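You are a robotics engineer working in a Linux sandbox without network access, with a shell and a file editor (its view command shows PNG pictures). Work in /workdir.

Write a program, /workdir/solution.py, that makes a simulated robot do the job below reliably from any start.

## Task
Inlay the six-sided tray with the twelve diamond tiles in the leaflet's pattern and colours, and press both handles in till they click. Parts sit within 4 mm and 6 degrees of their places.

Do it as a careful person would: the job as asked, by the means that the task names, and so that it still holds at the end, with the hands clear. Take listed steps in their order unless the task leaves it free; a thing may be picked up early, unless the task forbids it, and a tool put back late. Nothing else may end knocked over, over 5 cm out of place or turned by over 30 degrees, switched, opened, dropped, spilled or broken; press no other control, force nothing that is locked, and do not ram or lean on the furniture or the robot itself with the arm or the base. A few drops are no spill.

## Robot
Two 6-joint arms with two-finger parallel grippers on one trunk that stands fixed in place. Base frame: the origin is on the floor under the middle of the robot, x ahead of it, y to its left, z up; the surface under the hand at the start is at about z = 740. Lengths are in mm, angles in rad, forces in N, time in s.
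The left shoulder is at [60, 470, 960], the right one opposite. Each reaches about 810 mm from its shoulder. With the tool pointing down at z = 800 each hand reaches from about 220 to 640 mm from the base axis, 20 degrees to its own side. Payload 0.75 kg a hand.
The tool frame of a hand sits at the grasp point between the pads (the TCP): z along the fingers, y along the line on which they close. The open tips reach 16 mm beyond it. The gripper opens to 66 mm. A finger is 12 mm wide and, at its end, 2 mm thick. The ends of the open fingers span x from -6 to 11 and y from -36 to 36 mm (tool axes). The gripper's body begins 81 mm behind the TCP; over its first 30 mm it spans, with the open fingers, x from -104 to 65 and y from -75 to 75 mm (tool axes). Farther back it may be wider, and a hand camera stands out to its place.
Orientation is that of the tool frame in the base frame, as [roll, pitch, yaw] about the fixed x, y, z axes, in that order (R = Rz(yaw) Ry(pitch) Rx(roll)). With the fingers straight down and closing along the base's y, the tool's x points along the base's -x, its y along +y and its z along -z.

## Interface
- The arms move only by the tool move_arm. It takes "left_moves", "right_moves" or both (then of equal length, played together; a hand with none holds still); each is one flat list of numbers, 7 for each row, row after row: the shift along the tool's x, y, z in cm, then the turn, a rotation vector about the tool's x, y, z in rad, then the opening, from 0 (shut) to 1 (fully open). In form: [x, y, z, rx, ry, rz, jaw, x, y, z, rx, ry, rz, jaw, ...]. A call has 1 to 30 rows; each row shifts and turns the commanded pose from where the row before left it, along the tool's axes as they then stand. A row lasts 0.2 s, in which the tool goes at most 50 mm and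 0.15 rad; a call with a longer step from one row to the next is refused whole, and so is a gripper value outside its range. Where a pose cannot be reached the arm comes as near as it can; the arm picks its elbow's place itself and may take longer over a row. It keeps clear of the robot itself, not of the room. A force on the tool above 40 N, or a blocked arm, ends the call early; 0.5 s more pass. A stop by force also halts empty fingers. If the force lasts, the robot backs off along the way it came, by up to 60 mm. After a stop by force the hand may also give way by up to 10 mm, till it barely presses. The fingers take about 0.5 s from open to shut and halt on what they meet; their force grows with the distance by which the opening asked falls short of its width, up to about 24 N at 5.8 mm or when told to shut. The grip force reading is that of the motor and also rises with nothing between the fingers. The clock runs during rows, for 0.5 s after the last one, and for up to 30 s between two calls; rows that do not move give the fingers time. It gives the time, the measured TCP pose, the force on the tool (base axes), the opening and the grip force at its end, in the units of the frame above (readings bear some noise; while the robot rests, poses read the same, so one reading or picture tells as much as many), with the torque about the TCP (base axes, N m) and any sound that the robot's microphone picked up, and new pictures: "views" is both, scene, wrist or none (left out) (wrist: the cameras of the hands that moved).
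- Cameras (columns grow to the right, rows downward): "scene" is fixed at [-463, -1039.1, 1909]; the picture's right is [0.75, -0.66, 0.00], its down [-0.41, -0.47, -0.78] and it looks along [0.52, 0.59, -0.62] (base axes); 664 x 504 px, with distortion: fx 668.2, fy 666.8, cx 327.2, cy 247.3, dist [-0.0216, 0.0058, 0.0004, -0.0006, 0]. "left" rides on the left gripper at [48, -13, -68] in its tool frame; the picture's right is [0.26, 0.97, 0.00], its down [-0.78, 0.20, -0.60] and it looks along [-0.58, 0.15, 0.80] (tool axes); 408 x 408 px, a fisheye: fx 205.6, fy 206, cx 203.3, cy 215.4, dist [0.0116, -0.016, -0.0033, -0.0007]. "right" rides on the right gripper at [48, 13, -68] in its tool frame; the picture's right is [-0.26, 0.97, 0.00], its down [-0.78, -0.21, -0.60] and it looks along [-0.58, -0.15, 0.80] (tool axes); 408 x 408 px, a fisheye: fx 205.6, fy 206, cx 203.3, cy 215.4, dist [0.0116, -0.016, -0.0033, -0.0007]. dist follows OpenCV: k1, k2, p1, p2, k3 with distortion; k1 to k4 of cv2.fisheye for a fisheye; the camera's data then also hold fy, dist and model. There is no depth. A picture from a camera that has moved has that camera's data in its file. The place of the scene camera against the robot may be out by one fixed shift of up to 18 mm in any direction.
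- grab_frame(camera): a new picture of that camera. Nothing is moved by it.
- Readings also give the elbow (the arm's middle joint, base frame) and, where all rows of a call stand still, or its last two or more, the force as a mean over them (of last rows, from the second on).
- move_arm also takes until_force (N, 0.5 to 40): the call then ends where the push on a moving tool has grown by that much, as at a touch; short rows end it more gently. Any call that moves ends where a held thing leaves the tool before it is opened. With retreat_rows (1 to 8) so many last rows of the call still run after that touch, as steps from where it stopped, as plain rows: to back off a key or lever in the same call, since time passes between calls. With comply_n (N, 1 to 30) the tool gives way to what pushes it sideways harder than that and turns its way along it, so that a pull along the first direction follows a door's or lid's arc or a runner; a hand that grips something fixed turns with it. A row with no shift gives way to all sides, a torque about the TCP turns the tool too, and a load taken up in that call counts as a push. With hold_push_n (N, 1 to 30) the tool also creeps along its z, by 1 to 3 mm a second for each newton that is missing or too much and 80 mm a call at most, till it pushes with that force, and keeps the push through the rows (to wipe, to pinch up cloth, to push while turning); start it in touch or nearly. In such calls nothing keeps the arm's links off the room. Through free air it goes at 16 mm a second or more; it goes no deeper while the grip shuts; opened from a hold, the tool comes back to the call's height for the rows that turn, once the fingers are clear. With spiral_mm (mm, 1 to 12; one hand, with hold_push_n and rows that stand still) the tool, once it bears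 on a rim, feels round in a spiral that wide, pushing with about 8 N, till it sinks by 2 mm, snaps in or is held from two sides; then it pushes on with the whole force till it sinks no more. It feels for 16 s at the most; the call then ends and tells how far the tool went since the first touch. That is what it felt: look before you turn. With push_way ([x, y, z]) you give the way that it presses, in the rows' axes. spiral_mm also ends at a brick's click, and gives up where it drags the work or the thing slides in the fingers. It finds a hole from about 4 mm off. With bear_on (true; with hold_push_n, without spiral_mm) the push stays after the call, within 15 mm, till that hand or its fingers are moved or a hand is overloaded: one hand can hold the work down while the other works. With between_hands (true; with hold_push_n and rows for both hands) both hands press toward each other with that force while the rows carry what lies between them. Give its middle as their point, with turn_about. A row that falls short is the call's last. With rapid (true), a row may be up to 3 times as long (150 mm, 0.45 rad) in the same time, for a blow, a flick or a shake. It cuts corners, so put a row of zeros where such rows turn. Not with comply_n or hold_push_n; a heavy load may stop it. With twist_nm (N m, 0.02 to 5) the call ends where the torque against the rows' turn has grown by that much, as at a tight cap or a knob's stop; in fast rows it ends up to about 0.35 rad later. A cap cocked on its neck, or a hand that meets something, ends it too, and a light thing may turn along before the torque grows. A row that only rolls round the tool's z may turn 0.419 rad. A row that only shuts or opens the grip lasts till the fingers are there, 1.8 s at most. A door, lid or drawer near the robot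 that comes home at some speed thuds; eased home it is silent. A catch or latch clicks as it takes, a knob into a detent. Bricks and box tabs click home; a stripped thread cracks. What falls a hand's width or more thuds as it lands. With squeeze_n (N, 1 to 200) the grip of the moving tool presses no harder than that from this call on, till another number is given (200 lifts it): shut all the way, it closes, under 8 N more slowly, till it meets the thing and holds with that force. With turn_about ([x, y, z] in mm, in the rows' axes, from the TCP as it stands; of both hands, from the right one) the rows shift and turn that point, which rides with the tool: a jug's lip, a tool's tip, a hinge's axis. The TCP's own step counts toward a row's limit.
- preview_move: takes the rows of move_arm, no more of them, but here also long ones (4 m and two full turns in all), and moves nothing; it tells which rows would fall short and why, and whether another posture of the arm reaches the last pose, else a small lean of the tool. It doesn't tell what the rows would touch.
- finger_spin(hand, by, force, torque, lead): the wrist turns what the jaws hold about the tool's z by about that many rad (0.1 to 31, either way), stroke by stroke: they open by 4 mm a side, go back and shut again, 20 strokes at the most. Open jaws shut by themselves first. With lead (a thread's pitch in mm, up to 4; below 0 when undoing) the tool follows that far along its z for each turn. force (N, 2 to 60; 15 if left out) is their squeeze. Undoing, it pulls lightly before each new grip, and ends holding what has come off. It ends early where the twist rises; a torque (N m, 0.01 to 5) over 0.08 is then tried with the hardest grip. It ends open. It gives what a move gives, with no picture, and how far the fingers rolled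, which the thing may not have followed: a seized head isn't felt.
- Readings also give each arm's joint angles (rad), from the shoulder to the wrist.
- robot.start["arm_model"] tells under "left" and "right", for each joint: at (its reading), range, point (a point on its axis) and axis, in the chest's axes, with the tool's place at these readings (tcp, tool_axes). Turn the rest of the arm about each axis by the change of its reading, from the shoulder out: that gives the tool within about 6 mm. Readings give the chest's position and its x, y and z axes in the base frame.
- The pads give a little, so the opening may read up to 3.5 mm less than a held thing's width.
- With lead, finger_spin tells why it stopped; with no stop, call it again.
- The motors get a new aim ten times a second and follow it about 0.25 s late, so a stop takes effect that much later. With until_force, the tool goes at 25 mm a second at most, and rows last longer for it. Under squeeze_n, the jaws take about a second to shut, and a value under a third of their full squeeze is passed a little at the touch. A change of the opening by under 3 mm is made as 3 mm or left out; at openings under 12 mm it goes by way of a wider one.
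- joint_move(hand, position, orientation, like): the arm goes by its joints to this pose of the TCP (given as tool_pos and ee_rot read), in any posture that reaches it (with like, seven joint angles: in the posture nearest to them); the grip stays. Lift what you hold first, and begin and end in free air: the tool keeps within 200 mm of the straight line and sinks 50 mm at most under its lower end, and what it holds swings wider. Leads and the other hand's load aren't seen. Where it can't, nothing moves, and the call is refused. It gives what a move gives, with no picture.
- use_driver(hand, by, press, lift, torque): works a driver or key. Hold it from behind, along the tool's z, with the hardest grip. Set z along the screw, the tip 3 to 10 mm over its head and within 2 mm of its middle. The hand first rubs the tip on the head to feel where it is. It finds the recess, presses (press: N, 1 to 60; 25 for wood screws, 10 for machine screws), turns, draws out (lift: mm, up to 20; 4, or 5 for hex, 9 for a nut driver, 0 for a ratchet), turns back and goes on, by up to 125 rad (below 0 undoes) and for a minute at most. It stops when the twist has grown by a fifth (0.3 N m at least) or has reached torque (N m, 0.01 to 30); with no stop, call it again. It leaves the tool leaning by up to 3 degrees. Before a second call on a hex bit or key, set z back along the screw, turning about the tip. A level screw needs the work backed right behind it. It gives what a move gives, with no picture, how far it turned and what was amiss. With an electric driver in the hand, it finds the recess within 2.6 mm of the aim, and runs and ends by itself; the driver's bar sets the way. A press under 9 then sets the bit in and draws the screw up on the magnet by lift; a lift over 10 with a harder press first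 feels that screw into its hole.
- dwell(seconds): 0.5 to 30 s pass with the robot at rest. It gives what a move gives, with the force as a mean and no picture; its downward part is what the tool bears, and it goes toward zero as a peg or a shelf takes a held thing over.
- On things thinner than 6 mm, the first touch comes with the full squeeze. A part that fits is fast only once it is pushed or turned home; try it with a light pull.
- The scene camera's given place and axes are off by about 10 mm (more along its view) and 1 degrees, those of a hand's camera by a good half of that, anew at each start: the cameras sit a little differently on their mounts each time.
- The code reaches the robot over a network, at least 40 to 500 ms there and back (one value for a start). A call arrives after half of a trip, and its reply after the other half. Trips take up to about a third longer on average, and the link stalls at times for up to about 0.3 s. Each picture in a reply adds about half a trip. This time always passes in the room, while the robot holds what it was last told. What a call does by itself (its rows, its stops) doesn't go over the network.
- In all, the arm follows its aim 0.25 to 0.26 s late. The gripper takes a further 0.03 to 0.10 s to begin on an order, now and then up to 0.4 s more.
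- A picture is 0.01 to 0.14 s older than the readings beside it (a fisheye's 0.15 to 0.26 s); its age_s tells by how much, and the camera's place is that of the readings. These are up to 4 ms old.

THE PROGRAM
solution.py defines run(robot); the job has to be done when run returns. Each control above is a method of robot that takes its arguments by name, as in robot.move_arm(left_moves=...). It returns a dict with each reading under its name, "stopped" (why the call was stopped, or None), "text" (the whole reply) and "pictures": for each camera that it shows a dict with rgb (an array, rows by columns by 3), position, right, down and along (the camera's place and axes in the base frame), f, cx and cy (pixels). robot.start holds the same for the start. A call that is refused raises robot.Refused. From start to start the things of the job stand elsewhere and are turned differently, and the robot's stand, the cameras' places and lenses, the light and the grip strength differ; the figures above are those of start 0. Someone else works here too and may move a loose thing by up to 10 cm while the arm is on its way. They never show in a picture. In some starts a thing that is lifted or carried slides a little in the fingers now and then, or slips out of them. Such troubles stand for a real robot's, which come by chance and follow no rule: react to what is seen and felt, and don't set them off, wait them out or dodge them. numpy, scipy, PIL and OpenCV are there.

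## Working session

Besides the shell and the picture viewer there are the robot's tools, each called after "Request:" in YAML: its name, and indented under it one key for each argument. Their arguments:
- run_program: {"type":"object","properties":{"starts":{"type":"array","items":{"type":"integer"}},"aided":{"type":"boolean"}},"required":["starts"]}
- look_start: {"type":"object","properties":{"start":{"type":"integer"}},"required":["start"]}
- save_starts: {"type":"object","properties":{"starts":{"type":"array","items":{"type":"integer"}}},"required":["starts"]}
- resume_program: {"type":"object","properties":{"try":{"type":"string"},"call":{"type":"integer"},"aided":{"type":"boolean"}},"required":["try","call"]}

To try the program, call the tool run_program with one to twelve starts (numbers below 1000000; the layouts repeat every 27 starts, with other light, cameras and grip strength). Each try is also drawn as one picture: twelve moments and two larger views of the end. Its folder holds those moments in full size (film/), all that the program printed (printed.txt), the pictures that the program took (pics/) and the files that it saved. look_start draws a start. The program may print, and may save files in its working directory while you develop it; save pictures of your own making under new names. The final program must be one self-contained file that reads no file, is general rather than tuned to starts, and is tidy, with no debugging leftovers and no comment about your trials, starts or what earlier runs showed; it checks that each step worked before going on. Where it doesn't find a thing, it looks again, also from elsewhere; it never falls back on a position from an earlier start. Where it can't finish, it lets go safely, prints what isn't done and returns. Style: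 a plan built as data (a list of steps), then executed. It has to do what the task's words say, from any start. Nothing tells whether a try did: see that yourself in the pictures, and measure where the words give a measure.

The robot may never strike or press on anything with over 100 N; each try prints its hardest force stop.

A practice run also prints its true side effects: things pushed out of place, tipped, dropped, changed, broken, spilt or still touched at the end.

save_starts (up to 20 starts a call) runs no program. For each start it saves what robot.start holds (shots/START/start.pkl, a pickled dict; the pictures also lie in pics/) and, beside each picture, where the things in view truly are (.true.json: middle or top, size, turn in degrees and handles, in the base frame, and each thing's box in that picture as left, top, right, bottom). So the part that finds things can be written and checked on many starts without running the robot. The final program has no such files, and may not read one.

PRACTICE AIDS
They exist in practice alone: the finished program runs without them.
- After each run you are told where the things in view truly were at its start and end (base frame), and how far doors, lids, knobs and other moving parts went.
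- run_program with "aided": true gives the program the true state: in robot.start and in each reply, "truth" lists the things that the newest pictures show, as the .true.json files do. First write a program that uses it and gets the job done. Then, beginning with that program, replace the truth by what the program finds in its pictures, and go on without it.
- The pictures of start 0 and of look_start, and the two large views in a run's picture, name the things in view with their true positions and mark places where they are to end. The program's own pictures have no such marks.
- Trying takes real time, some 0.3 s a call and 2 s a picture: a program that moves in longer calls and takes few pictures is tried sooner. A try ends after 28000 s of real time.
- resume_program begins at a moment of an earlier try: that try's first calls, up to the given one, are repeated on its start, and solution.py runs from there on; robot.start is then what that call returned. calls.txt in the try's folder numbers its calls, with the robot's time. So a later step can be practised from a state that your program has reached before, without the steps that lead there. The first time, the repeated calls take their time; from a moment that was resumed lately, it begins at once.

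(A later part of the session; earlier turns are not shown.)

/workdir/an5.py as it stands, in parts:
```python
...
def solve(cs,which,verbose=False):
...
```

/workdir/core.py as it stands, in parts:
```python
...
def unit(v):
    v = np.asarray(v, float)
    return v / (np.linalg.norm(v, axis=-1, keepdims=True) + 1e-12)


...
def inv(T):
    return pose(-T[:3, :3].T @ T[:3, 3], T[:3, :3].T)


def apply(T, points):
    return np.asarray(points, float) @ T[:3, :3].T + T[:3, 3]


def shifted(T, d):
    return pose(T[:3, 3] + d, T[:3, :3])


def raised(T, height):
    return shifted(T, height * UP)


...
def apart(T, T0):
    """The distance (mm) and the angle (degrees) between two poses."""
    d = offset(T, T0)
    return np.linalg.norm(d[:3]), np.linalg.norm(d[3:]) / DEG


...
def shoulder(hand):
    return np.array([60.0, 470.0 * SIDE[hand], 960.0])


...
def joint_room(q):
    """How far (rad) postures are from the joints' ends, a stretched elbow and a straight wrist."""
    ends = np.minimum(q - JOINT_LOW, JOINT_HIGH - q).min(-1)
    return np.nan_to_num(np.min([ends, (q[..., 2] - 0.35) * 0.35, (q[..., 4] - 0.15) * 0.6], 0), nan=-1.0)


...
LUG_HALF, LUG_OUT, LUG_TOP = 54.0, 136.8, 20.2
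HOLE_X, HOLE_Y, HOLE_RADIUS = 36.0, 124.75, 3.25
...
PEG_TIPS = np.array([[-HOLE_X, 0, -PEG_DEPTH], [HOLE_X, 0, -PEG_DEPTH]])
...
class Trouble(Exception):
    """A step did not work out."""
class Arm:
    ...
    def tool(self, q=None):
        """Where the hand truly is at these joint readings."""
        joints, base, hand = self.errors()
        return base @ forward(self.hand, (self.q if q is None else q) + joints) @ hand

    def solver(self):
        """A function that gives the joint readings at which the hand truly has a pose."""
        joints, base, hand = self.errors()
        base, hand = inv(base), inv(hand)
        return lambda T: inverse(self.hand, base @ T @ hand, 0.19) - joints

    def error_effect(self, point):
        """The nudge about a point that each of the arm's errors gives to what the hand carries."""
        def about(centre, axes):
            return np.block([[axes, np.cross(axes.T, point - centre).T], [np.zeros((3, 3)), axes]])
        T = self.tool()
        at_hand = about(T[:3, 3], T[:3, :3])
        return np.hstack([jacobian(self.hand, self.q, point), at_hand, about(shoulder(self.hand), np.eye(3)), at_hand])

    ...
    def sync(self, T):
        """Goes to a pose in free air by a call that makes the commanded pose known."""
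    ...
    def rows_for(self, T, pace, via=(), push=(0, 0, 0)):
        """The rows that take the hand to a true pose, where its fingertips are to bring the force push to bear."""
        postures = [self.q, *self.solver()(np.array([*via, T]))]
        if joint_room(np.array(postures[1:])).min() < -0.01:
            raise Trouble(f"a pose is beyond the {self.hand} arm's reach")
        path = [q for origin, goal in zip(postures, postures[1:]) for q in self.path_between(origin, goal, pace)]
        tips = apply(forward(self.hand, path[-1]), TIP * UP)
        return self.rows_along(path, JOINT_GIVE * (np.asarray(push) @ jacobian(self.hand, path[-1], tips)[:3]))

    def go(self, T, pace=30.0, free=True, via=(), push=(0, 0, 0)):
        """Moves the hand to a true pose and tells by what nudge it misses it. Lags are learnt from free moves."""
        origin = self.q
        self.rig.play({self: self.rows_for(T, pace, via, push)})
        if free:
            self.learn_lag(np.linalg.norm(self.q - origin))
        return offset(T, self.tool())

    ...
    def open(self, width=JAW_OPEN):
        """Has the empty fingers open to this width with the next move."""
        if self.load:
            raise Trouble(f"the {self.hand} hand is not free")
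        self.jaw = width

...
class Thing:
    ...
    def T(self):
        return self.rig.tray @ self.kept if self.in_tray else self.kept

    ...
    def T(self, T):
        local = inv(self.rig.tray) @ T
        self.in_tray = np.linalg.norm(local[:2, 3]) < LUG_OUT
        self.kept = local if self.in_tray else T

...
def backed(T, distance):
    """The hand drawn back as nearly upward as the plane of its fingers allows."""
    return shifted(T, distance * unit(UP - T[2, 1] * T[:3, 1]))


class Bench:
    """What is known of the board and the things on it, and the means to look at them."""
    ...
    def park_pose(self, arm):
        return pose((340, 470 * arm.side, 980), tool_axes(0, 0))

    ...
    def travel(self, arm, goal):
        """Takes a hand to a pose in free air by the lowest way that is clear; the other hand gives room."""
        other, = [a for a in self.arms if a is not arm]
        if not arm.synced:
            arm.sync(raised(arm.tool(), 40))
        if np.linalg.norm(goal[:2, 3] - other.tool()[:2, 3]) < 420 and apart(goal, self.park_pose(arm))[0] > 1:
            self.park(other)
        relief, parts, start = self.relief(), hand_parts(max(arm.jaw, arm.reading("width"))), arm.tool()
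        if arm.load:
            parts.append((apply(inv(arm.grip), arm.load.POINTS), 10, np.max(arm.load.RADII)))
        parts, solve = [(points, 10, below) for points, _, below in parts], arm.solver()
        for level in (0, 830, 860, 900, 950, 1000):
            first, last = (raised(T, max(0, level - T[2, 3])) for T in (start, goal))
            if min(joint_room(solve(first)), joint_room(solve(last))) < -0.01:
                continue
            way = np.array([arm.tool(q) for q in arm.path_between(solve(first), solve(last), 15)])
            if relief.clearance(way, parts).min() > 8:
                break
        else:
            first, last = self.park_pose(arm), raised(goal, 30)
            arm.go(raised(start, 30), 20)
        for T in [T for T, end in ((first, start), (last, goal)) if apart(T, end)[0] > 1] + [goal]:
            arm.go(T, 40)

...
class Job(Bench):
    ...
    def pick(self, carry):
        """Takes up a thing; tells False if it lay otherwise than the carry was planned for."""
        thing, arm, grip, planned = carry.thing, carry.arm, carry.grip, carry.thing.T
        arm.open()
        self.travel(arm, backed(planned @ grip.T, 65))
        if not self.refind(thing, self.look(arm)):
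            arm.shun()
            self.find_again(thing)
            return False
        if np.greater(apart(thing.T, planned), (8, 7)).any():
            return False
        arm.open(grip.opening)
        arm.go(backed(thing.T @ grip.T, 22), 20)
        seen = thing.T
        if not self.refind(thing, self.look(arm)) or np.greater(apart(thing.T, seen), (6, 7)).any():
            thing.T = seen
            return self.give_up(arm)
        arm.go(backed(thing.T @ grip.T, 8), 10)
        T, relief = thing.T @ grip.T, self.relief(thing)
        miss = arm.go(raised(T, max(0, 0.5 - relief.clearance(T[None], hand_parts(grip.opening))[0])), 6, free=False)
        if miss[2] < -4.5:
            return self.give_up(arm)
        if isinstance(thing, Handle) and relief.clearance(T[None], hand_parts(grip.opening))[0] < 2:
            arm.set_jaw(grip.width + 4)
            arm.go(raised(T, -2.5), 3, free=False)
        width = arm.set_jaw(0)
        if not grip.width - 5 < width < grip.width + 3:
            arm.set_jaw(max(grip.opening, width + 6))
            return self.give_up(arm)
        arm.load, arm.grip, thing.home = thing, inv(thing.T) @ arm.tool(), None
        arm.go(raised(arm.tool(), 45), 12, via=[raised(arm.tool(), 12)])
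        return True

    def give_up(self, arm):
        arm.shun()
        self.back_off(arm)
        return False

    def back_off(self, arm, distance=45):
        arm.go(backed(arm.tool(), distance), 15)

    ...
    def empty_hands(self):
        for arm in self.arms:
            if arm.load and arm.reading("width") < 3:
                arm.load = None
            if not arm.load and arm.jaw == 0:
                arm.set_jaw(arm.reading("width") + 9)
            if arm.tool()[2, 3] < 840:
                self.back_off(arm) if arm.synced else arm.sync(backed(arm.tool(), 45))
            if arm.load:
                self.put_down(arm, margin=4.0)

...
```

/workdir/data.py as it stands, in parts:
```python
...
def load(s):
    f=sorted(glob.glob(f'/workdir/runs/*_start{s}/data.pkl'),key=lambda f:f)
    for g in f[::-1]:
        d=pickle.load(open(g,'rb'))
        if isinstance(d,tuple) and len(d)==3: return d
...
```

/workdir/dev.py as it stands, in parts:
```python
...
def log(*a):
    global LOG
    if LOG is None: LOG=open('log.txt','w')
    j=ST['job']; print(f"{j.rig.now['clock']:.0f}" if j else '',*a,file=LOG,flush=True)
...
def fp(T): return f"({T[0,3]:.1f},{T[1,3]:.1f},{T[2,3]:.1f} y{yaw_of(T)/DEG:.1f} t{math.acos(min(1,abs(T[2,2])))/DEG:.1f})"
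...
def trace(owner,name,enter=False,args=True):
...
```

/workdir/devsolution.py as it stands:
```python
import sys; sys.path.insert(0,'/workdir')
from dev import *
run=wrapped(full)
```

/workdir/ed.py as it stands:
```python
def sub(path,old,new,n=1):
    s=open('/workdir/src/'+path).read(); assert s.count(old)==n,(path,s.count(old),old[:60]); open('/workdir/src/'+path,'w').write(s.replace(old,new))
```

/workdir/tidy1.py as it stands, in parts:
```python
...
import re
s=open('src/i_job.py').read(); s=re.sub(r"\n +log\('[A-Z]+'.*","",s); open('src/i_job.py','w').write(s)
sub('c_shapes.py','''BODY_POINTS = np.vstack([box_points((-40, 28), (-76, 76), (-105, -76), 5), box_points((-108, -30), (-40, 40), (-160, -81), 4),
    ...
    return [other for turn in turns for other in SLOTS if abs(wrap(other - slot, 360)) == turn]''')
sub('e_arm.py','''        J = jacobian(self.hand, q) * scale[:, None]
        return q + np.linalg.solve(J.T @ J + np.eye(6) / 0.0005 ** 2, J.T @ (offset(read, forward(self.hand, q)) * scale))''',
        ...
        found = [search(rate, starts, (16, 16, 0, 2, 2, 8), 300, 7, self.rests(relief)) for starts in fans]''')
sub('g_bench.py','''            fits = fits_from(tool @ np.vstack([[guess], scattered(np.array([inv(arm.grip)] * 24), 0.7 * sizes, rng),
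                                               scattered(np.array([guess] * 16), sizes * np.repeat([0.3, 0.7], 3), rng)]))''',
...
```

```bash
cd /workdir; cat > fix1.py <<'E'
from ed import sub
sub('e_arm.py','''    def error_effect(self, point):''','''    def reaches(self, poses):
        return joint_room(self.solver()(np.array(poses))) >= -0.01

    def within_reach(self, T):
        """The pose, drawn toward the shoulder as far as the arm's length calls for."""
        inward = unit((shoulder(self.hand) - T[:3, 3]) * [1, 1, 0])
        poses = [shifted(T, distance * inward) for distance in range(0, 61, 3)]
        return poses[self.reaches(poses).argmax()]

    def error_effect(self, point):''')
sub('e_arm.py','''        postures = [self.q, *self.solver()(np.array([*via, T]))]
        if joint_room(np.array(postures[1:])).min() < -0.01:
            raise Trouble(f"a pose is beyond the {self.hand} arm's reach")
''','''        if not self.reaches([*via, T]).all():
            raise Trouble(f"a pose is beyond the {self.hand} arm's reach")
        postures = [self.q, *self.solver()(np.array([*via, T]))]
''')
sub('g_bench.py','''            if min(joint_room(solve(first)), joint_room(solve(last))) < -0.01:''','''            if not arm.reaches([first, last]).all():''')
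sub('g_bench.py','''            arm.sync(raised(arm.tool(), 40))''','''            arm.sync(arm.within_reach(raised(arm.tool(), 40)))''')
sub('g_bench.py','''            first, last = self.park_pose(arm), raised(goal, 30)
            arm.go(raised(start, 30), 20)''','''            first, last = self.park_pose(arm), arm.within_reach(raised(goal, 30))
            arm.go(arm.within_reach(raised(start, 30)), 20)''')
sub('i_job.py','''        arm.go(backed(arm.tool(), distance), 15)''','''        arm.go(arm.within_reach(backed(arm.tool(), distance)), 15)''')
sub('i_job.py','''arm.sync(backed(arm.tool(), 45))''','''arm.sync(arm.within_reach(backed(arm.tool(), 45)))''')
sub('i_job.py','''        arm.go(raised(arm.tool(), 45), 12, via=[raised(arm.tool(), 12)])''','''        arm.go(arm.within_reach(raised(arm.tool(), 45)), 12, via=[raised(arm.tool(), 12)])''')
sub('i_job.py','''        thing, arm, grip, planned = carry.thing, carry.arm, carry.grip, carry.thing.T
        arm.open()
''','''        thing, arm, grip, planned = carry.thing, carry.arm, carry.grip, carry.thing.T

        def in_reach():
            return arm.reaches([backed(thing.T @ grip.T, height) for height in (0, 22)]).all()
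        arm.open()
''')
sub('i_job.py','''        if np.greater(apart(thing.T, planned), (8, 7)).any():
            return False''','''        if np.greater(apart(thing.T, planned), (8, 7)).any() or not in_reach():
            return False''')
sub('i_job.py','''            thing.T = seen
            return self.give_up(arm)
''','''            thing.T = seen
            return self.give_up(arm)
        if not in_reach():
            return self.give_up(arm)
''')
E
python fix1.py && ./build.sh && awk 'length>120' core.py; cat >> dev.py <<'E'

def trace_strokes():
    """logs the held handle's peg tips against the holes, and the held tile's height, at each look"""
    lk=Bench.look
    def lk2(self,arm):
        v=lk(self,arm)
        if arm.load is not None and arm.load.in_tray or isinstance(arm.load,Handle):
            L=inv(self.rig.tray)@arm.load.T
            if isinstance(arm.load,Handle):
                tips=apply(L,PEG_TIPS); holes=np.array([[np.sign(t[0])*HOLE_X,np.sign(t[1])*HOLE_Y,LUG_TOP] for t in tips]); d=tips-holes
                if np.abs(d).max()<30: log('PEGS',v.n,d.round(1).tolist())
            else: log('HELD',v.n,fp(L))
        return v
    Bench.look=lk2
_install=install
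def install(verbose=True): _install(); trace_strokes(); trace(Job,'empty_hands',True)
E
cp devsolution.py solution.py; python -c "import solution"
```

```text
(no output)
```

Request:
run_program:
  starts: [103,111,104,112,113,114,115,116,117,118,119,120]
  aided: true

```text
start 103: the program ran to its end; ended at 1430 s after 607 calls; force stops 0; side effects: none; picture: runs/036_start103/film.png
truly, at the start (base frame, mm): cream diamond tile middle [350.0, 307.0, 761.0], turned -86.0 degrees; cream diamond tile middle [526.0, -157.0, 761.0], turned -95.0 degrees; cream diamond tile middle [454.0, 493.0, 761.0], turned 83.0 degrees; cream diamond tile middle [448.0, -277.0, 761.0], turned -93.0 degrees; green diamond tile middle [438.0, -157.0, 761.0], turned -95.0 degrees; green diamond tile middle [526.0, 307.0, 761.0], turned -88.0 degrees; green diamond tile middle [522.0, -307.0, 761.0], turned 92.0 degrees; green diamond tile middle [355.0, 520.0, 756.0], turned 133.0 degrees; blue diamond tile middle [600.0, 508.0, 760.0], turned -64.0 degrees; blue diamond tile middle [350.0, -157.0, 761.0], turned -93.0 degrees; blue diamond tile middle [438.0, 307.0, 761.0], turned -86.0 degrees; blue diamond tile middle [343.0, -286.0, 761.0], turned 93.0 degrees; brass handle middle [661.0, 380.0, 755.0], turned 6.0 degrees; brass handle middle [609.0, -135.0, 762.0], turned -167.0 degrees; six-sided tray middle [495.0, 75.0, 765.0], turned -90.0 degrees; inlay carrying board middle [475.0, 75.0, 753.0], turned -90.0 degrees
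truly, at the end (base frame, mm): cream diamond tile middle [580.0, 75.0, 769.0], turned 91.0 degrees; cream diamond tile middle [497.0, 25.0, 769.0], turned -90.0 degrees; cream diamond tile middle [411.0, 74.0, 769.0], turned -90.0 degrees; cream diamond tile middle [497.0, 123.0, 769.0], turned -90.0 degrees; green diamond tile middle [538.0, 1.0, 769.0], turned -150.0 degrees; green diamond tile middle [454.0, 148.0, 769.0], turned -150.0 degrees; green diamond tile middle [454.0, 49.0, 769.0], turned -150.0 degrees; green diamond tile middle [538.0, 99.0, 769.0], turned -150.0 degrees; blue diamond tile middle [453.0, 1.0, 769.0], turned 150.0 degrees; blue diamond tile middle [539.0, 50.0, 769.0], turned -29.0 degrees; blue diamond tile middle [538.0, 147.0, 769.0], turned 150.0 degrees; blue diamond tile middle [454.0, 99.0, 769.0], turned -29.0 degrees; brass handle middle [496.0, -50.0, 789.0], turned -90.0 degrees; brass handle middle [496.0, 199.0, 789.0], turned 90.0 degrees
lay the tile at 60 degrees: a move was stopped: stopped in row 10 (left hand): the held thing left the tool; the commanded pose is now the measured one
DONE []

start 111: the program ran to its end; ended at 1574 s after 715 calls; force stops 0; side effects: none; picture: runs/036_start111/film.png
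truly, at the start (base frame, mm): cream diamond tile middle [418.0, 305.0, 761.0], turned 122.0 degrees; cream diamond tile middle [626.0, -157.0, 761.0], turned -95.0 degrees; cream diamond tile middle [548.0, 427.0, 761.0], turned -88.0 degrees; cream diamond tile middle [544.0, -300.0, 761.0], turned 79.0 degrees; green diamond tile middle [551.0, -131.0, 761.0], turned 90.0 degrees; green diamond tile middle [626.0, 307.0, 761.0], turned -88.0 degrees; green diamond tile middle [622.0, -307.0, 761.0], turned 89.0 degrees; green diamond tile middle [460.0, 427.0, 761.0], turned -86.0 degrees; blue diamond tile middle [636.0, 427.0, 761.0], turned -88.0 degrees; blue diamond tile middle [435.0, -144.0, 761.0], turned 83.0 degrees; blue diamond tile middle [538.0, 307.0, 761.0], turned -86.0 degrees; blue diamond tile middle [460.0, -277.0, 761.0], turned -95.0 degrees; brass handle middle [710.0, 405.0, 781.0], turned 0.0 degrees; brass handle middle [756.0, -218.0, 758.0], turned 2.0 degrees; inlay carrying board middle [575.0, 75.0, 753.0], turned -90.0 degrees; six-sided tray middle [595.0, 75.0, 765.0], turned -90.0 degrees
truly, at the end (base frame, mm): cream diamond tile middle [681.0, 74.0, 769.0], turned -90.0 degrees; cream diamond tile middle [598.0, 26.0, 769.0], turned -90.0 degrees; cream diamond tile middle [515.0, 74.0, 769.0], turned 90.0 degrees; cream diamond tile middle [598.0, 122.0, 769.0], turned -90.0 degrees; green diamond tile middle [557.0, 50.0, 769.0], turned 30.0 degrees; green diamond tile middle [556.0, 146.0, 769.0], turned -150.0 degrees; green diamond tile middle [639.0, 1.0, 769.0], turned -150.0 degrees; green diamond tile middle [639.0, 98.0, 769.0], turned 30.0 degrees; blue diamond tile middle [640.0, 50.0, 769.0], turned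 -30.0 degrees; blue diamond tile middle [557.0, 2.0, 769.0], turned 150.0 degrees; blue diamond tile middle [639.0, 148.0, 769.0], turned 150.0 degrees; blue diamond tile middle [557.0, 98.0, 769.0], turned 150.0 degrees; brass handle middle [599.0, 198.0, 789.0], turned -90.0 degrees; brass handle middle [601.0, -50.0, 789.0], turned -90.0 degrees
DONE []

start 104: the program ran to its end; ended at 1267 s after 603 calls; force stops 0; side effects: none; picture: runs/036_start104/film.png
truly, at the start (base frame, mm): cream diamond tile middle [350.0, 207.0, 761.0], turned -86.0 degrees; cream diamond tile middle [526.0, -257.0, 761.0], turned -95.0 degrees; cream diamond tile middle [506.0, 355.0, 761.0], turned 140.0 degrees; cream diamond tile middle [662.0, -309.0, 757.0], turned 137.0 degrees; green diamond tile middle [438.0, -257.0, 761.0], turned -95.0 degrees; green diamond tile middle [526.0, 207.0, 761.0], turned -88.0 degrees; green diamond tile middle [536.0, -377.0, 761.0], turned -93.0 degrees; green diamond tile middle [360.0, 327.0, 761.0], turned -86.0 degrees; blue diamond tile middle [634.0, 401.0, 761.0], turned 104.0 degrees; blue diamond tile middle [325.0, -254.0, 761.0], turned 122.0 degrees; blue diamond tile middle [438.0, 207.0, 761.0], turned -86.0 degrees; blue diamond tile middle [446.0, -412.0, 761.0], turned -78.0 degrees; brass handle middle [649.0, 227.0, 757.0], turned 63.0 degrees; brass handle middle [623.0, -420.0, 762.0], turned -59.0 degrees; six-sided tray middle [495.0, -25.0, 765.0], turned -90.0 degrees; inlay carrying board middle [475.0, -25.0, 753.0], turned -90.0 degrees
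truly, at the end (base frame, mm): cream diamond tile middle [579.0, -25.0, 769.0], turned -90.0 degrees; cream diamond tile middle [410.0, -26.0, 769.0], turned -90.0 degrees; cream diamond tile middle [495.0, 25.0, 769.0], turned 90.0 degrees; cream diamond tile middle [495.0, -73.0, 769.0], turned -90.0 degrees; green diamond tile middle [536.0, 0.0, 769.0], turned 30.0 degrees; green diamond tile middle [454.0, -48.0, 769.0], turned 31.0 degrees; green diamond tile middle [537.0, -98.0, 769.0], turned 30.0 degrees; green diamond tile middle [452.0, 49.0, 769.0], turned -150.0 degrees; blue diamond tile middle [452.0, 1.0, 769.0], turned -30.0 degrees; blue diamond tile middle [537.0, -48.0, 769.0], turned -30.0 degrees; blue diamond tile middle [536.0, 48.0, 769.0], turned -30.0 degrees; blue diamond tile middle [452.0, -98.0, 769.0], turned 150.0 degrees; brass handle middle [494.0, -149.0, 789.0], turned -90.0 degrees; brass handle middle [494.0, 100.0, 789.0], turned 90.0 degrees
press the right handle in: a move was stopped: stopped in row 10 (right hand): the held thing left the tool; the commanded pose is now the measured one
DONE []

start 112: the program ran to its end; ended at 1988 s after 800 calls; force stops 0; side effects: none; picture: runs/036_start112/film.png
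truly, at the start (base frame, mm): cream diamond tile middle [450.0, 257.0, 761.0], turned -86.0 degrees; cream diamond tile middle [632.0, -190.0, 761.0], turned 88.0 degrees; cream diamond tile middle [548.0, 377.0, 761.0], turned -88.0 degrees; cream diamond tile middle [548.0, -327.0, 761.0], turned -93.0 degrees; green diamond tile middle [538.0, -207.0, 761.0], turned -95.0 degrees; green diamond tile middle [626.0, 257.0, 761.0], turned -88.0 degrees; green diamond tile middle [636.0, -327.0, 761.0], turned -93.0 degrees; green diamond tile middle [453.0, 416.0, 761.0], turned -98.0 degrees; blue diamond tile middle [636.0, 377.0, 761.0], turned -88.0 degrees; blue diamond tile middle [450.0, -207.0, 761.0], turned -93.0 degrees; blue diamond tile middle [540.0, 245.0, 761.0], turned 85.0 degrees; blue diamond tile middle [448.0, -417.0, 756.0], turned -19.0 degrees; brass handle middle [676.0, 395.0, 770.0], turned 48.0 degrees; brass handle middle [695.0, -459.0, 747.0], turned -87.0 degrees; inlay carrying board middle [575.0, 25.0, 753.0], turned -90.0 degrees; six-sided tray middle [595.0, 25.0, 765.0], turned -90.0 degrees
truly, at the end (base frame, mm): cream diamond tile middle [680.0, 25.0, 769.0], turned -90.0 degrees; cream diamond tile middle [597.0, -23.0, 769.0], turned 90.0 degrees; cream diamond tile middle [514.0, 26.0, 769.0], turned 90.0 degrees; cream diamond tile middle [598.0, 73.0, 769.0], turned 90.0 degrees; green diamond tile middle [637.0, -48.0, 769.0], turned -150.0 degrees; green diamond tile middle [556.0, 98.0, 769.0], turned -150.0 degrees; green diamond tile middle [556.0, 2.0, 769.0], turned 30.0 degrees; green diamond tile middle [639.0, 49.0, 769.0], turned 30.0 degrees; blue diamond tile middle [556.0, 50.0, 769.0], turned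 150.0 degrees; blue diamond tile middle [555.0, -46.0, 769.0], turned -30.0 degrees; blue diamond tile middle [638.0, 98.0, 769.0], turned 150.0 degrees; blue diamond tile middle [639.0, 1.0, 769.0], turned 150.0 degrees; brass handle middle [598.0, -99.0, 789.0], turned -90.0 degrees; brass handle middle [600.0, 150.0, 789.0], turned -90.0 degrees
press the left handle in: the handle does not stand on its lug
press the left handle in: the handle does not stand on its lug
press the left handle in: the handle does not stand on its lug
DONE []

start 113: the program ran to its end; ended at 1353 s after 660 calls; force stops 0; side effects: none; picture: runs/036_start113/film.png
truly, at the start (base frame, mm): cream diamond tile middle [378.0, 234.0, 761.0], turned 169.0 degrees; cream diamond tile middle [583.0, -227.0, 761.0], turned 80.0 degrees; cream diamond tile middle [498.0, 327.0, 761.0], turned -88.0 degrees; cream diamond tile middle [498.0, -377.0, 761.0], turned -93.0 degrees; green diamond tile middle [488.0, -257.0, 761.0], turned -95.0 degrees; green diamond tile middle [576.0, 207.0, 761.0], turned -88.0 degrees; green diamond tile middle [604.0, -435.0, 761.0], turned 153.0 degrees; green diamond tile middle [362.0, 378.0, 761.0], turned -109.0 degrees; blue diamond tile middle [586.0, 327.0, 761.0], turned -88.0 degrees; blue diamond tile middle [400.0, -257.0, 761.0], turned -93.0 degrees; blue diamond tile middle [488.0, 207.0, 761.0], turned -86.0 degrees; blue diamond tile middle [394.0, -392.0, 761.0], turned -45.0 degrees; brass handle middle [731.0, 290.0, 747.0], turned -179.0 degrees; brass handle middle [692.0, -284.0, 762.0], turned -139.0 degrees; six-sided tray middle [545.0, -25.0, 765.0], turned -90.0 degrees; inlay carrying board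 middle [525.0, -25.0, 753.0], turned -90.0 degrees
truly, at the end (base frame, mm): cream diamond tile middle [547.0, -72.0, 769.0], turned -90.0 degrees; cream diamond tile middle [630.0, -24.0, 769.0], turned 90.0 degrees; cream diamond tile middle [548.0, 24.0, 769.0], turned 90.0 degrees; cream diamond tile middle [464.0, -23.0, 769.0], turned 90.0 degrees; green diamond tile middle [587.0, -98.0, 769.0], turned 30.0 degrees; green diamond tile middle [506.0, 49.0, 769.0], turned 30.0 degrees; green diamond tile middle [589.0, 0.0, 769.0], turned -150.0 degrees; green diamond tile middle [506.0, -48.0, 769.0], turned 30.0 degrees; blue diamond tile middle [506.0, 0.0, 769.0], turned 150.0 degrees; blue diamond tile middle [505.0, -96.0, 769.0], turned 150.0 degrees; blue diamond tile middle [589.0, 48.0, 769.0], turned 150.0 degrees; blue diamond tile middle [589.0, -48.0, 769.0], turned 150.0 degrees; brass handle middle [550.0, 100.0, 789.0], turned 90.0 degrees; brass handle middle [548.0, -148.0, 789.0], turned -90.0 degrees
bring the tray within reach: a move was stopped: stopped in row 10 (left hand): the held thing left the tool; the commanded pose is now the measured one
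lay the tile at 150 degrees: a move was stopped: stopped in row 15 (left hand): the held thing left the tool; the commanded pose is now the measured one
DONE []

start 114: the program ran to its end; ended at 1225 s after 572 calls; force stops 0; side effects: none; picture: runs/036_start114/film.png
truly, at the start (base frame, mm): cream diamond tile middle [323.0, 179.0, 761.0], turned 96.0 degrees; cream diamond tile middle [415.0, -364.0, 761.0], turned 3.0 degrees; cream diamond tile middle [455.0, 353.0, 761.0], turned -104.0 degrees; cream diamond tile middle [456.0, -461.0, 760.0], turned -94.0 degrees; green diamond tile middle [438.0, -257.0, 761.0], turned -95.0 degrees; green diamond tile middle [526.0, 207.0, 761.0], turned -88.0 degrees; green diamond tile middle [578.0, -460.0, 759.0], turned 124.0 degrees; green diamond tile middle [327.0, 302.0, 761.0], turned 152.0 degrees; blue diamond tile middle [536.0, 327.0, 761.0], turned -88.0 degrees; blue diamond tile middle [328.0, -243.0, 761.0], turned -140.0 degrees; blue diamond tile middle [438.0, 207.0, 761.0], turned -86.0 degrees; blue diamond tile middle [348.0, -464.0, 758.0], turned -117.0 degrees; brass handle middle [711.0, 374.0, 747.0], turned -12.0 degrees; brass handle middle [619.0, -269.0, 762.0], turned -78.0 degrees; six-sided tray middle [495.0, -25.0, 765.0], turned -90.0 degrees; inlay carrying board middle [475.0, -25.0, 753.0], turned -90.0 degrees
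truly, at the end (base frame, mm): cream diamond tile middle [495.0, -74.0, 769.0], turned 89.0 degrees; cream diamond tile middle [579.0, -26.0, 769.0], turned -91.0 degrees; cream diamond tile middle [496.0, 24.0, 769.0], turned 89.0 degrees; cream diamond tile middle [410.0, -24.0, 769.0], turned 89.0 degrees; green diamond tile middle [536.0, -98.0, 769.0], turned 29.0 degrees; green diamond tile middle [453.0, 49.0, 769.0], turned 29.0 degrees; green diamond tile middle [537.0, -1.0, 769.0], turned -150.0 degrees; green diamond tile middle [452.0, -49.0, 769.0], turned -151.0 degrees; blue diamond tile middle [452.0, 0.0, 769.0], turned 150.0 degrees; blue diamond tile middle [452.0, -98.0, 769.0], turned -31.0 degrees; blue diamond tile middle [538.0, 48.0, 769.0], turned -31.0 degrees; blue diamond tile middle [537.0, -50.0, 769.0], turned 149.0 degrees; brass handle middle [496.0, 100.0, 789.0], turned -91.0 degrees; brass handle middle [493.0, -149.0, 789.0], turned -91.0 degrees
press the right handle in: the handle has turned too far in the fingers
DONE []

start 115: the program ran to its end; ended at 1407 s after 669 calls; force stops 0; side effects: none; picture: runs/036_start115/film.png
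truly, at the start (base frame, mm): cream diamond tile middle [300.0, 357.0, 761.0], turned -86.0 degrees; cream diamond tile middle [502.0, -91.0, 761.0], turned 16.0 degrees; cream diamond tile middle [398.0, 477.0, 761.0], turned -88.0 degrees; cream diamond tile middle [488.0, -310.0, 759.0], turned 161.0 degrees; green diamond tile middle [388.0, -107.0, 761.0], turned -95.0 degrees; green diamond tile middle [497.0, 335.0, 761.0], turned -54.0 degrees; green diamond tile middle [479.0, -201.0, 761.0], turned 90.0 degrees; green diamond tile middle [273.0, 485.0, 761.0], turned -106.0 degrees; blue diamond tile middle [530.0, 565.0, 757.0], turned 3.0 degrees; blue diamond tile middle [300.0, -107.0, 761.0], turned -93.0 degrees; blue diamond tile middle [388.0, 357.0, 761.0], turned -86.0 degrees; blue diamond tile middle [315.0, -309.0, 760.0], turned 162.0 degrees; brass handle middle [594.0, 388.0, 762.0], turned 151.0 degrees; brass handle middle [616.0, -241.0, 754.0], turned -7.0 degrees; six-sided tray middle [445.0, 125.0, 765.0], turned -90.0 degrees; inlay carrying board middle [425.0, 125.0, 753.0], turned -90.0 degrees
truly, at the end (base frame, mm): cream diamond tile middle [530.0, 124.0, 769.0], turned 90.0 degrees; cream diamond tile middle [447.0, 76.0, 769.0], turned 90.0 degrees; cream diamond tile middle [360.0, 124.0, 769.0], turned 90.0 degrees; cream diamond tile middle [446.0, 174.0, 769.0], turned -89.0 degrees; green diamond tile middle [488.0, 148.0, 769.0], turned -150.0 degrees; green diamond tile middle [488.0, 52.0, 769.0], turned 30.0 degrees; green diamond tile middle [406.0, 101.0, 769.0], turned 30.0 degrees; green diamond tile middle [403.0, 197.0, 769.0], turned -150.0 degrees; blue diamond tile middle [488.0, 198.0, 769.0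], turned -30.0 degrees; blue diamond tile middle [489.0, 100.0, 769.0], turned -30.0 degrees; blue diamond tile middle [403.0, 51.0, 769.0], turned -30.0 degrees; blue diamond tile middle [403.0, 149.0, 769.0], turned -30.0 degrees; brass handle middle [445.0, 249.0, 789.0], turned 90.0 degrees; brass handle middle [445.0, 0.0, 789.0], turned -90.0 degrees; six-sided tray middle [445.0, 124.0, 765.0], turned -90.0 degrees; inlay carrying board middle [425.0, 125.0, 753.0], turned -90.0 degrees
lay the tile at 180 degrees: a move was stopped: stopped in row 12 (left hand): the held thing left the tool; the commanded pose is now the measured one
press the right handle in: the handle has turned too far in the fingers
DONE []

start 116: the program ran to its end; ended at 1617 s after 716 calls; force stops 0; side effects: none; picture: runs/036_start116/film.png
truly, at the start (base frame, mm): cream diamond tile middle [422.0, 341.0, 761.0], turned 74.0 degrees; cream diamond tile middle [661.0, -122.0, 761.0], turned 162.0 degrees; cream diamond tile middle [548.0, 427.0, 761.0], turned -88.0 degrees; cream diamond tile middle [540.0, -275.0, 761.0], turned 83.0 degrees; green diamond tile middle [538.0, -157.0, 761.0], turned -95.0 degrees; green diamond tile middle [626.0, 307.0, 761.0], turned -88.0 degrees; green diamond tile middle [648.0, -246.0, 761.0], turned -147.0 degrees; green diamond tile middle [443.0, 473.0, 761.0], turned -52.0 degrees; blue diamond tile middle [656.0, 498.0, 761.0], turned 87.0 degrees; blue diamond tile middle [434.0, -156.0, 761.0], turned 164.0 degrees; blue diamond tile middle [538.0, 307.0, 761.0], turned -86.0 degrees; blue diamond tile middle [430.0, -283.0, 761.0], turned -121.0 degrees; brass handle middle [680.0, 292.0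, 762.0], turned 176.0 degrees; brass handle middle [757.0, -264.0, 756.0], turned 3.0 degrees; inlay carrying board middle [575.0, 75.0, 753.0], turned -90.0 degrees; six-sided tray middle [595.0, 75.0, 765.0], turned -90.0 degrees
truly, at the end (base frame, mm): cream diamond tile middle [681.0, 75.0, 769.0], turned -90.0 degrees; cream diamond tile middle [598.0, 27.0, 769.0], turned -90.0 degrees; cream diamond tile middle [515.0, 75.0, 769.0], turned 90.0 degrees; cream diamond tile middle [598.0, 123.0, 769.0], turned 90.0 degrees; green diamond tile middle [639.0, 2.0, 769.0], turned 30.0 degrees; green diamond tile middle [640.0, 99.0, 769.0], turned -150.0 degrees; green diamond tile middle [557.0, 51.0, 769.0], turned -150.0 degrees; green diamond tile middle [557.0, 147.0, 769.0], turned 30.0 degrees; blue diamond tile middle [557.0, 3.0, 769.0], turned -30.0 degrees; blue diamond tile middle [640.0, 51.0, 769.0], turned 150.0 degrees; blue diamond tile middle [639.0, 149.0, 769.0], turned -30.0 degrees; blue diamond tile middle [557.0, 99.0, 769.0], turned 150.0 degrees; brass handle middle [600.0, 200.0, 789.0], turned 90.0 degrees; brass handle middle [600.0, -49.0, 789.0], turned -90.0 degrees
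lay the tile at 150 degrees: a move was stopped: stopped in row 5 (right hand): the held thing left the tool; the commanded pose is now the measured one
DONE []

start 117: the program ran to its end; ended at 1568 s after 725 calls; force stops 0; side effects: none; picture: runs/036_start117/film.png
truly, at the start (base frame, mm): cream diamond tile middle [309.0, 265.0, 761.0], turned -69.0 degrees; cream diamond tile middle [540.0, -144.0, 761.0], turned 153.0 degrees; cream diamond tile middle [448.0, 427.0, 761.0], turned -88.0 degrees; cream diamond tile middle [448.0, -277.0, 761.0], turned -93.0 degrees; green diamond tile middle [438.0, -157.0, 761.0], turned -95.0 degrees; green diamond tile middle [526.0, 307.0, 761.0], turned -88.0 degrees; green diamond tile middle [536.0, -277.0, 761.0], turned -93.0 degrees; green diamond tile middle [324.0, 468.0, 761.0], turned 33.0 degrees; blue diamond tile middle [550.0, 470.0, 761.0], turned -25.0 degrees; blue diamond tile middle [350.0, -157.0, 761.0], turned -93.0 degrees; blue diamond tile middle [438.0, 307.0, 761.0], turned -86.0 degrees; blue diamond tile middle [355.0, -326.0, 761.0], turned -112.0 degrees; brass handle middle [621.0, 323.0, 762.0], turned -87.0 degrees; brass handle middle [631.0, -300.0, 762.0], turned -40.0 degrees; six-sided tray middle [495.0, 75.0, 765.0], turned -90.0 degrees; inlay carrying board middle [475.0, 75.0, 753.0], turned -90.0 degrees
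truly, at the end (base frame, mm): cream diamond tile middle [580.0, 75.0, 769.0], turned 90.0 degrees; cream diamond tile middle [497.0, 27.0, 769.0], turned 90.0 degrees; cream diamond tile middle [410.0, 75.0, 769.0], turned 90.0 degrees; cream diamond tile middle [496.0, 124.0, 769.0], turned -90.0 degrees; green diamond tile middle [538.0, 2.0, 769.0], turned -150.0 degrees; green diamond tile middle [453.0, 148.0, 769.0], turned -150.0 degrees; green diamond tile middle [454.0, 50.0, 769.0], turned 30.0 degrees; green diamond tile middle [538.0, 100.0, 769.0], turned -151.0 degrees; blue diamond tile middle [538.0, 148.0, 769.0], turned -30.0 degrees; blue diamond tile middle [538.0, 52.0, 769.0], turned -30.0 degrees; blue diamond tile middle [453.0, 2.0, 769.0], turned -30.0 degrees; blue diamond tile middle [453.0, 100.0, 769.0], turned 150.0 degrees; brass handle middle [495.0, 199.0, 789.0], turned 90.0 degrees; brass handle middle [496.0, -49.0, 789.0], turned -90.0 degrees
press the left handle in: the handle has turned too far in the fingers
press the left handle in: the handle has turned too far in the fingers
empty the hands: a move was stopped: stopped in row 9 (left hand): the held thing left the tool; the commanded pose is now the measured one
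press the right handle in: a move was stopped: stopped in row 7 (right hand): the held thing left the tool; the commanded pose is now the measured one
DONE []

start 118: the program ran to its end; ended at 1090 s after 546 calls; force stops 0; side effects: none; picture: runs/036_start118/film.png
truly, at the start (base frame, mm): cream diamond tile middle [316.0, 170.0, 761.0], turned -81.0 degrees; cream diamond tile middle [526.0, -257.0, 761.0], turned -95.0 degrees; cream diamond tile middle [448.0, 327.0, 761.0], turned -88.0 degrees; cream diamond tile middle [457.0, -419.0, 761.0], turned -83.0 degrees; green diamond tile middle [438.0, -257.0, 761.0], turned -95.0 degrees; green diamond tile middle [601.0, 199.0, 761.0], turned 177.0 degrees; green diamond tile middle [536.0, -377.0, 761.0], turned -93.0 degrees; green diamond tile middle [342.0, 295.0, 761.0], turned 12.0 degrees; blue diamond tile middle [542.0, 347.0, 761.0], turned -85.0 degrees; blue diamond tile middle [340.0, -215.0, 761.0], turned 16.0 degrees; blue diamond tile middle [312.0, 46.0, 761.0], turned -80.0 degrees; blue diamond tile middle [326.0, -400.0, 761.0], turned -155.0 degrees; brass handle middle [654.0, 350.0, 755.0], turned -58.0 degrees; brass handle middle [610.0, -355.0, 781.0], turned 0.0 degrees; six-sided tray middle [495.0, -25.0, 765.0], turned -90.0 degrees; inlay carrying board middle [475.0, -25.0, 753.0], turned -90.0 degrees
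truly, at the end (base frame, mm): cream diamond tile middle [496.0, -74.0, 769.0], turned -90.0 degrees; cream diamond tile middle [580.0, -25.0, 769.0], turned -90.0 degrees; cream diamond tile middle [497.0, 24.0, 769.0], turned 90.0 degrees; cream diamond tile middle [411.0, -25.0, 769.0], turned 90.0 degrees; green diamond tile middle [539.0, -98.0, 769.0], turned 30.0 degrees; green diamond tile middle [453.0, -49.0, 769.0], turned -150.0 degrees; green diamond tile middle [538.0, -1.0, 769.0], turned 30.0 degrees; green diamond tile middle [454.0, 48.0, 769.0], turned 30.0 degrees; blue diamond tile middle [538.0, 47.0, 769.0], turned 150.0 degrees; blue diamond tile middle [454.0, -99.0, 769.0], turned 150.0 degrees; blue diamond tile middle [453.0, 0.0, 769.0], turned -30.0 degrees; blue diamond tile middle [539.0, -49.0, 769.0], turned -30.0 degrees; brass handle middle [495.0, 99.0, 789.0], turned 90.0 degrees; brass handle middle [497.0, -150.0, 789.0], turned 91.0 degrees
DONE []

start 119: the program ran to its end; ended at 1623 s after 729 calls; force stops 0; side effects: none; picture: runs/036_start119/film.png
truly, at the start (base frame, mm): cream diamond tile middle [350.0, 307.0, 761.0], turned -86.0 degrees; cream diamond tile middle [547.0, -132.0, 761.0], turned 101.0 degrees; cream diamond tile middle [450.0, 453.0, 761.0], turned 81.0 degrees; cream diamond tile middle [448.0, -277.0, 761.0], turned -93.0 degrees; green diamond tile middle [438.0, -157.0, 761.0], turned -95.0 degrees; green diamond tile middle [541.0, 278.0, 761.0], turned -102.0 degrees; green diamond tile middle [527.0, -291.0, 761.0], turned 100.0 degrees; green diamond tile middle [360.0, 427.0, 761.0], turned -86.0 degrees; blue diamond tile middle [559.0, 462.0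, 761.0], turned -102.0 degrees; blue diamond tile middle [314.0, -156.0, 761.0], turned -52.0 degrees; blue diamond tile middle [438.0, 307.0, 761.0], turned -86.0 degrees; blue diamond tile middle [332.0, -322.0, 761.0], turned -70.0 degrees; brass handle middle [680.0, 374.0, 747.0], turned -177.0 degrees; brass handle middle [661.0, -283.0, 753.0], turned 0.0 degrees; six-sided tray middle [495.0, 75.0, 765.0], turned -90.0 degrees; inlay carrying board middle [475.0, 75.0, 753.0], turned -90.0 degrees
truly, at the end (base frame, mm): cream diamond tile middle [580.0, 76.0, 769.0], turned 91.0 degrees; cream diamond tile middle [497.0, 26.0, 769.0], turned 90.0 degrees; cream diamond tile middle [411.0, 75.0, 769.0], turned -90.0 degrees; cream diamond tile middle [496.0, 124.0, 769.0], turned 90.0 degrees; green diamond tile middle [539.0, 3.0, 769.0], turned -150.0 degrees; green diamond tile middle [453.0, 148.0, 769.0], turned -150.0 degrees; green diamond tile middle [454.0, 51.0, 769.0], turned -151.0 degrees; green diamond tile middle [538.0, 100.0, 769.0], turned 31.0 degrees; blue diamond tile middle [537.0, 149.0, 769.0], turned 150.0 degrees; blue diamond tile middle [539.0, 52.0, 769.0], turned -29.0 degrees; blue diamond tile middle [454.0, 2.0, 769.0], turned -29.0 degrees; blue diamond tile middle [454.0, 100.0, 769.0], turned 150.0 degrees; brass handle middle [494.0, 200.0, 789.0], turned 91.0 degrees; brass handle middle [497.0, -49.0, 789.0], turned -89.0 degrees
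lay the tile at 90 degrees: the tile does not go into its slot
DONE []

start 120: the program ran to its end; ended at 1460 s after 665 calls; force stops 0; side effects: none; picture: runs/036_start120/film.png
truly, at the start (base frame, mm): cream diamond tile middle [326.0, 369.0, 761.0], turned -71.0 degrees; cream diamond tile middle [526.0, -157.0, 761.0], turned -95.0 degrees; cream diamond tile middle [455.0, 469.0, 761.0], turned -100.0 degrees; cream diamond tile middle [452.0, -342.0, 761.0], turned 88.0 degrees; green diamond tile middle [438.0, -157.0, 761.0], turned -95.0 degrees; green diamond tile middle [526.0, 307.0, 761.0], turned -88.0 degrees; green diamond tile middle [536.0, -277.0, 761.0], turned -93.0 degrees; green diamond tile middle [343.0, 495.0, 761.0], turned -155.0 degrees; blue diamond tile middle [549.0, 423.0, 761.0], turned 116.0 degrees; blue diamond tile middle [309.0, -149.0, 761.0], turned 59.0 degrees; blue diamond tile middle [438.0, 307.0, 761.0], turned -86.0 degrees; blue diamond tile middle [363.0, -340.0, 761.0], turned -76.0 degrees; brass handle middle [656.0, 398.0, 756.0], turned 0.0 degrees; brass handle middle [637.0, -209.0, 778.0], turned 3.0 degrees; six-sided tray middle [495.0, 75.0, 765.0], turned -90.0 degrees; inlay carrying board middle [475.0, 75.0, 753.0], turned -90.0 degrees
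truly, at the end (base frame, mm): cream diamond tile middle [580.0, 75.0, 769.0], turned 90.0 degrees; cream diamond tile middle [496.0, 27.0, 769.0], turned -90.0 degrees; cream diamond tile middle [411.0, 75.0, 769.0], turned 90.0 degrees; cream diamond tile middle [497.0, 125.0, 769.0], turned -90.0 degrees; green diamond tile middle [539.0, 4.0, 769.0], turned -150.0 degrees; green diamond tile middle [454.0, 149.0, 769.0], turned -150.0 degrees; green diamond tile middle [454.0, 50.0, 769.0], turned 30.0 degrees; green diamond tile middle [538.0, 100.0, 769.0], turned 30.0 degrees; blue diamond tile middle [454.0, 2.0, 769.0], turned 150.0 degrees; blue diamond tile middle [538.0, 52.0, 769.0], turned 150.0 degrees; blue diamond tile middle [538.0, 149.0, 769.0], turned -30.0 degrees; blue diamond tile middle [455.0, 100.0, 769.0], turned 150.0 degrees; brass handle middle [496.0, -49.0, 789.0], turned -90.0 degrees; brass handle middle [496.0, 200.0, 789.0], turned -90.0 degrees
press the right handle in: the handle has turned too far in the fingers
DONE []
```

```bash
cd /workdir; f(){ awk -v a=$2 -v b=$3 '$1>=a && $1<=b' runs/036_start$1/log.txt | cut -c1-165 | grep -v -E 'set_jaw|tray view|refind view[0-9]+ (blue|green|cream)|> lay_tile|clear_away'; }; grep -E '^[0-9]+ ! ' runs/036_start{112,117,104,119}/log.txt | cut -c1-110; t=$(grep -m1 -E '^[0-9]+ ! ' runs/036_start112/log.txt | cut -d' ' -f1); f 112 $((t-45)) $((t+400)) | grep -v ' go ' | head -70
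```

```text
runs/036_start112/log.txt:1248 ! fit_handle Trouble('the handle does not stand on its lug')
runs/036_start112/log.txt:1336 ! fit_handle Trouble('the handle does not stand on its lug')
runs/036_start112/log.txt:1422 ! fit_handle Trouble('the handle does not stand on its lug')
runs/036_start117/log.txt:1025 ! fit_handle Trouble('the handle has turned too far in the fingers')
runs/036_start117/log.txt:1165 ! fit_handle Trouble('the handle has turned too far in the fingers')
runs/036_start117/log.txt:1170 ! empty_hands Trouble('a move was stopped: stopped in row 9 (left hand): the he
runs/036_start117/log.txt:1396 ! fit_handle Trouble('a move was stopped: stopped in row 7 (right hand): the he
runs/036_start104/log.txt:1048 ! fit_handle Trouble('a move was stopped: stopped in row 10 (right hand): the h
runs/036_start119/log.txt:699 ! lay_tile Trouble('the tile does not go into its slot')
1205    grip view135 shift(tool) [ 0.1 -0.2 -0.3] turn [-4.6  4.2  0.5] (101, 118) 1 (101, 118) w 11.8
1205 PEGS 135 [[-0.3, 0.8, -1.1], [-0.6, -4.4, 1.7]]
1218    grip view136 shift(tool) [-0.1  0.4  0.2] turn [-1.2  1.2  1. ] (81, 110) 48 (86, 112) w 11.8
1218 PEGS 136 [[0.1, 0.1, -5.2], [-0.1, -1.8, 0.3]]
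1228  > pegs_of  brass(478.3,156.6,811.8 y0.3 t4.3) 1.00
1248  ! pegs_of Trouble('the handle does not stand on its lug')
1248 ! fit_handle Trouble('the handle does not stand on its lug')
1248 > empty_hands 
1248 > find_tray  L
1253  < spot_tray  = [(480.8,28.3,754.9 y1.5 t0.5) 0.60] 
1253 < find_tray  = view140 
1253 > survey 
1286  > study  brass(462.1,31.6,755.0 y0.4 t0.0) [510.1, 179.6, 765.0] [view141 view142 view143 view144 view145 view146]
1300   < locate  = fit(482.4,166.3,804.2 y19.6 t4.6) 53/93 
1300  < study  = True 
1300  > study  brass(462.1,31.5,755.0 y0.4 t0.0) [369.1, 434.5, 765.0] [view141 view142 view143 view144 view145 view146]
1310   < locate  = fit(376.9,409.6,763.6 y90.8 t88.3) 148/208 
1310  < study  = True [1.0s]
1310 > review_inlay 
1318 > fit_handle  left
1318  > pegs_of  brass(482.4,166.4,804.2 y19.5 t4.6) 1.00
1336  ! pegs_of Trouble('the handle does not stand on its lug')
1336 ! fit_handle Trouble('the handle does not stand on its lug')
1336 > empty_hands 
1336 > find_tray  L
1341  < spot_tray  = [(481.8,25.6,752.7 y1.1 t0.9) 0.60] 
1341 < find_tray  = view154 
1341 > survey 
1373  > study  brass(461.9,31.7,755.0 y0.4 t0.0) [509.9, 179.7, 765.0] [view155 view156 view157 view158 view159 view160]
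1387   < locate  = fit(482.7,166.3,804.8 y-160.1 t6.4) 50/96 
1387  < study  = True 
1387  > study  brass(461.8,31.5,755.0 y0.4 t0.0) [371.8, 434.5, 765.0] [view155 view156 view157 view158 view159 view160]
1397   < locate  = fit(376.8,409.9,763.9 y90.4 t86.6) 150/208 
1397  < study  = True 
1397 > review_inlay 
1405 > fit_handle  left
1405  > pegs_of  brass(482.7,166.4,804.8 y-160.1 t6.4) 1.00
1422  ! pegs_of Trouble('the handle does not stand on its lug')
1422 ! fit_handle Trouble('the handle does not stand on its lug')
1422 > empty_hands 
1422 > find_tray  L
1428  < spot_tray  = [(479.7,28.2,754.6 y0.8 t0.2) 0.59] 
1428 < find_tray  = view168 
1428 > survey 
1461  > study  brass(461.8,31.8,755.0 y0.3 t0.0) [512.8, 179.8, 765.0] [view169 view170 view171 view172 view173 view174]
1475   < locate  = fit(482.1,166.0,806.0 y-159.9 t8.2) 49/101 
1475   < locate  = fit(482.2,166.1,805.8 y20.1 t8.2) 50/101 
1475  < study  = False [1.7s]
1475  > study  brass(461.8,31.6,755.0 y0.3 t0.0) [371.8, 434.8, 765.0] [view169 view170 view171 view172 view173 view174]
1486   < locate  = fit(377.0,410.1,763.5 y90.4 t88.0) 149/208 
1486  < study  = True 
1486  > study  brass(461.8,31.6,755.0 y0.3 t0.0) [599.8, -336.4, 765.0] [view169 view170 view171 view172 view173 view174]
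1497  < study  = False 
1497  > study  brass(461.8,31.6,755.0 y0.3 t0.0) [425.8, 146.6, 765.0] [view169 view170 view171 view172 view173 view174]
1506   < locate  = fit(480.9,165.6,803.1 y-158.6 t38.5) 51/90 
1506  < study  = True 
1506 > review_inlay 
1516 > fit_handle  left
1516  > fetch 
1516   > pick  <0.34 brass(480.9,165.7,803.1 y-158.6 t38.5) L w12/24 c0.00 tool-tilt2 ->(481.3,156.4,809.2 y0.3 t0.0)>
1525     refind view184 brass(481.0,165.7,803.1 y-158.6 t38.5) False (80, 165) [0. 0. 0.] [0. 0. 0.]
1525    > study  brass(481.0,165.7,803.1 y-158.6 t38.5) [481.0, 165.7, 803.1]
1537     < locate  = fit(482.2,166.7,806.4 y20.6 t4.8) 93/138 
1537    < study  = True 
1537   < pick  = False 
1537   > pick  <0.38 brass(482.2,166.7,806.4 y20.6 t4.8) L w12/24 c0.00 tool-tilt37 ->(481.3,156.4,809.2 y0.3 t0.0)>
1543     refind view187 brass(482.0,166.5,803.9 y19.5 t4.0) True (109, 158) [-0.3 -0.1 -2.5] [-0.4 -0.7 -1. ]
1547     refind view188 brass(482.1,166.8,803.3 y20.1 t2.7) True (113, 152) [ 0.2  0.3 -0.6] [-0.8 -1.1  0.6]
1556   < pick  = True 
1556  < fetch  = <0.38 brass(482.1,166.8,803.3 y20.1 t2.7) L w12/24 c0.00 tool-tilt38 ->(481.3,156.4,809.2 y0.3 t0.0)> [1.3s]
```

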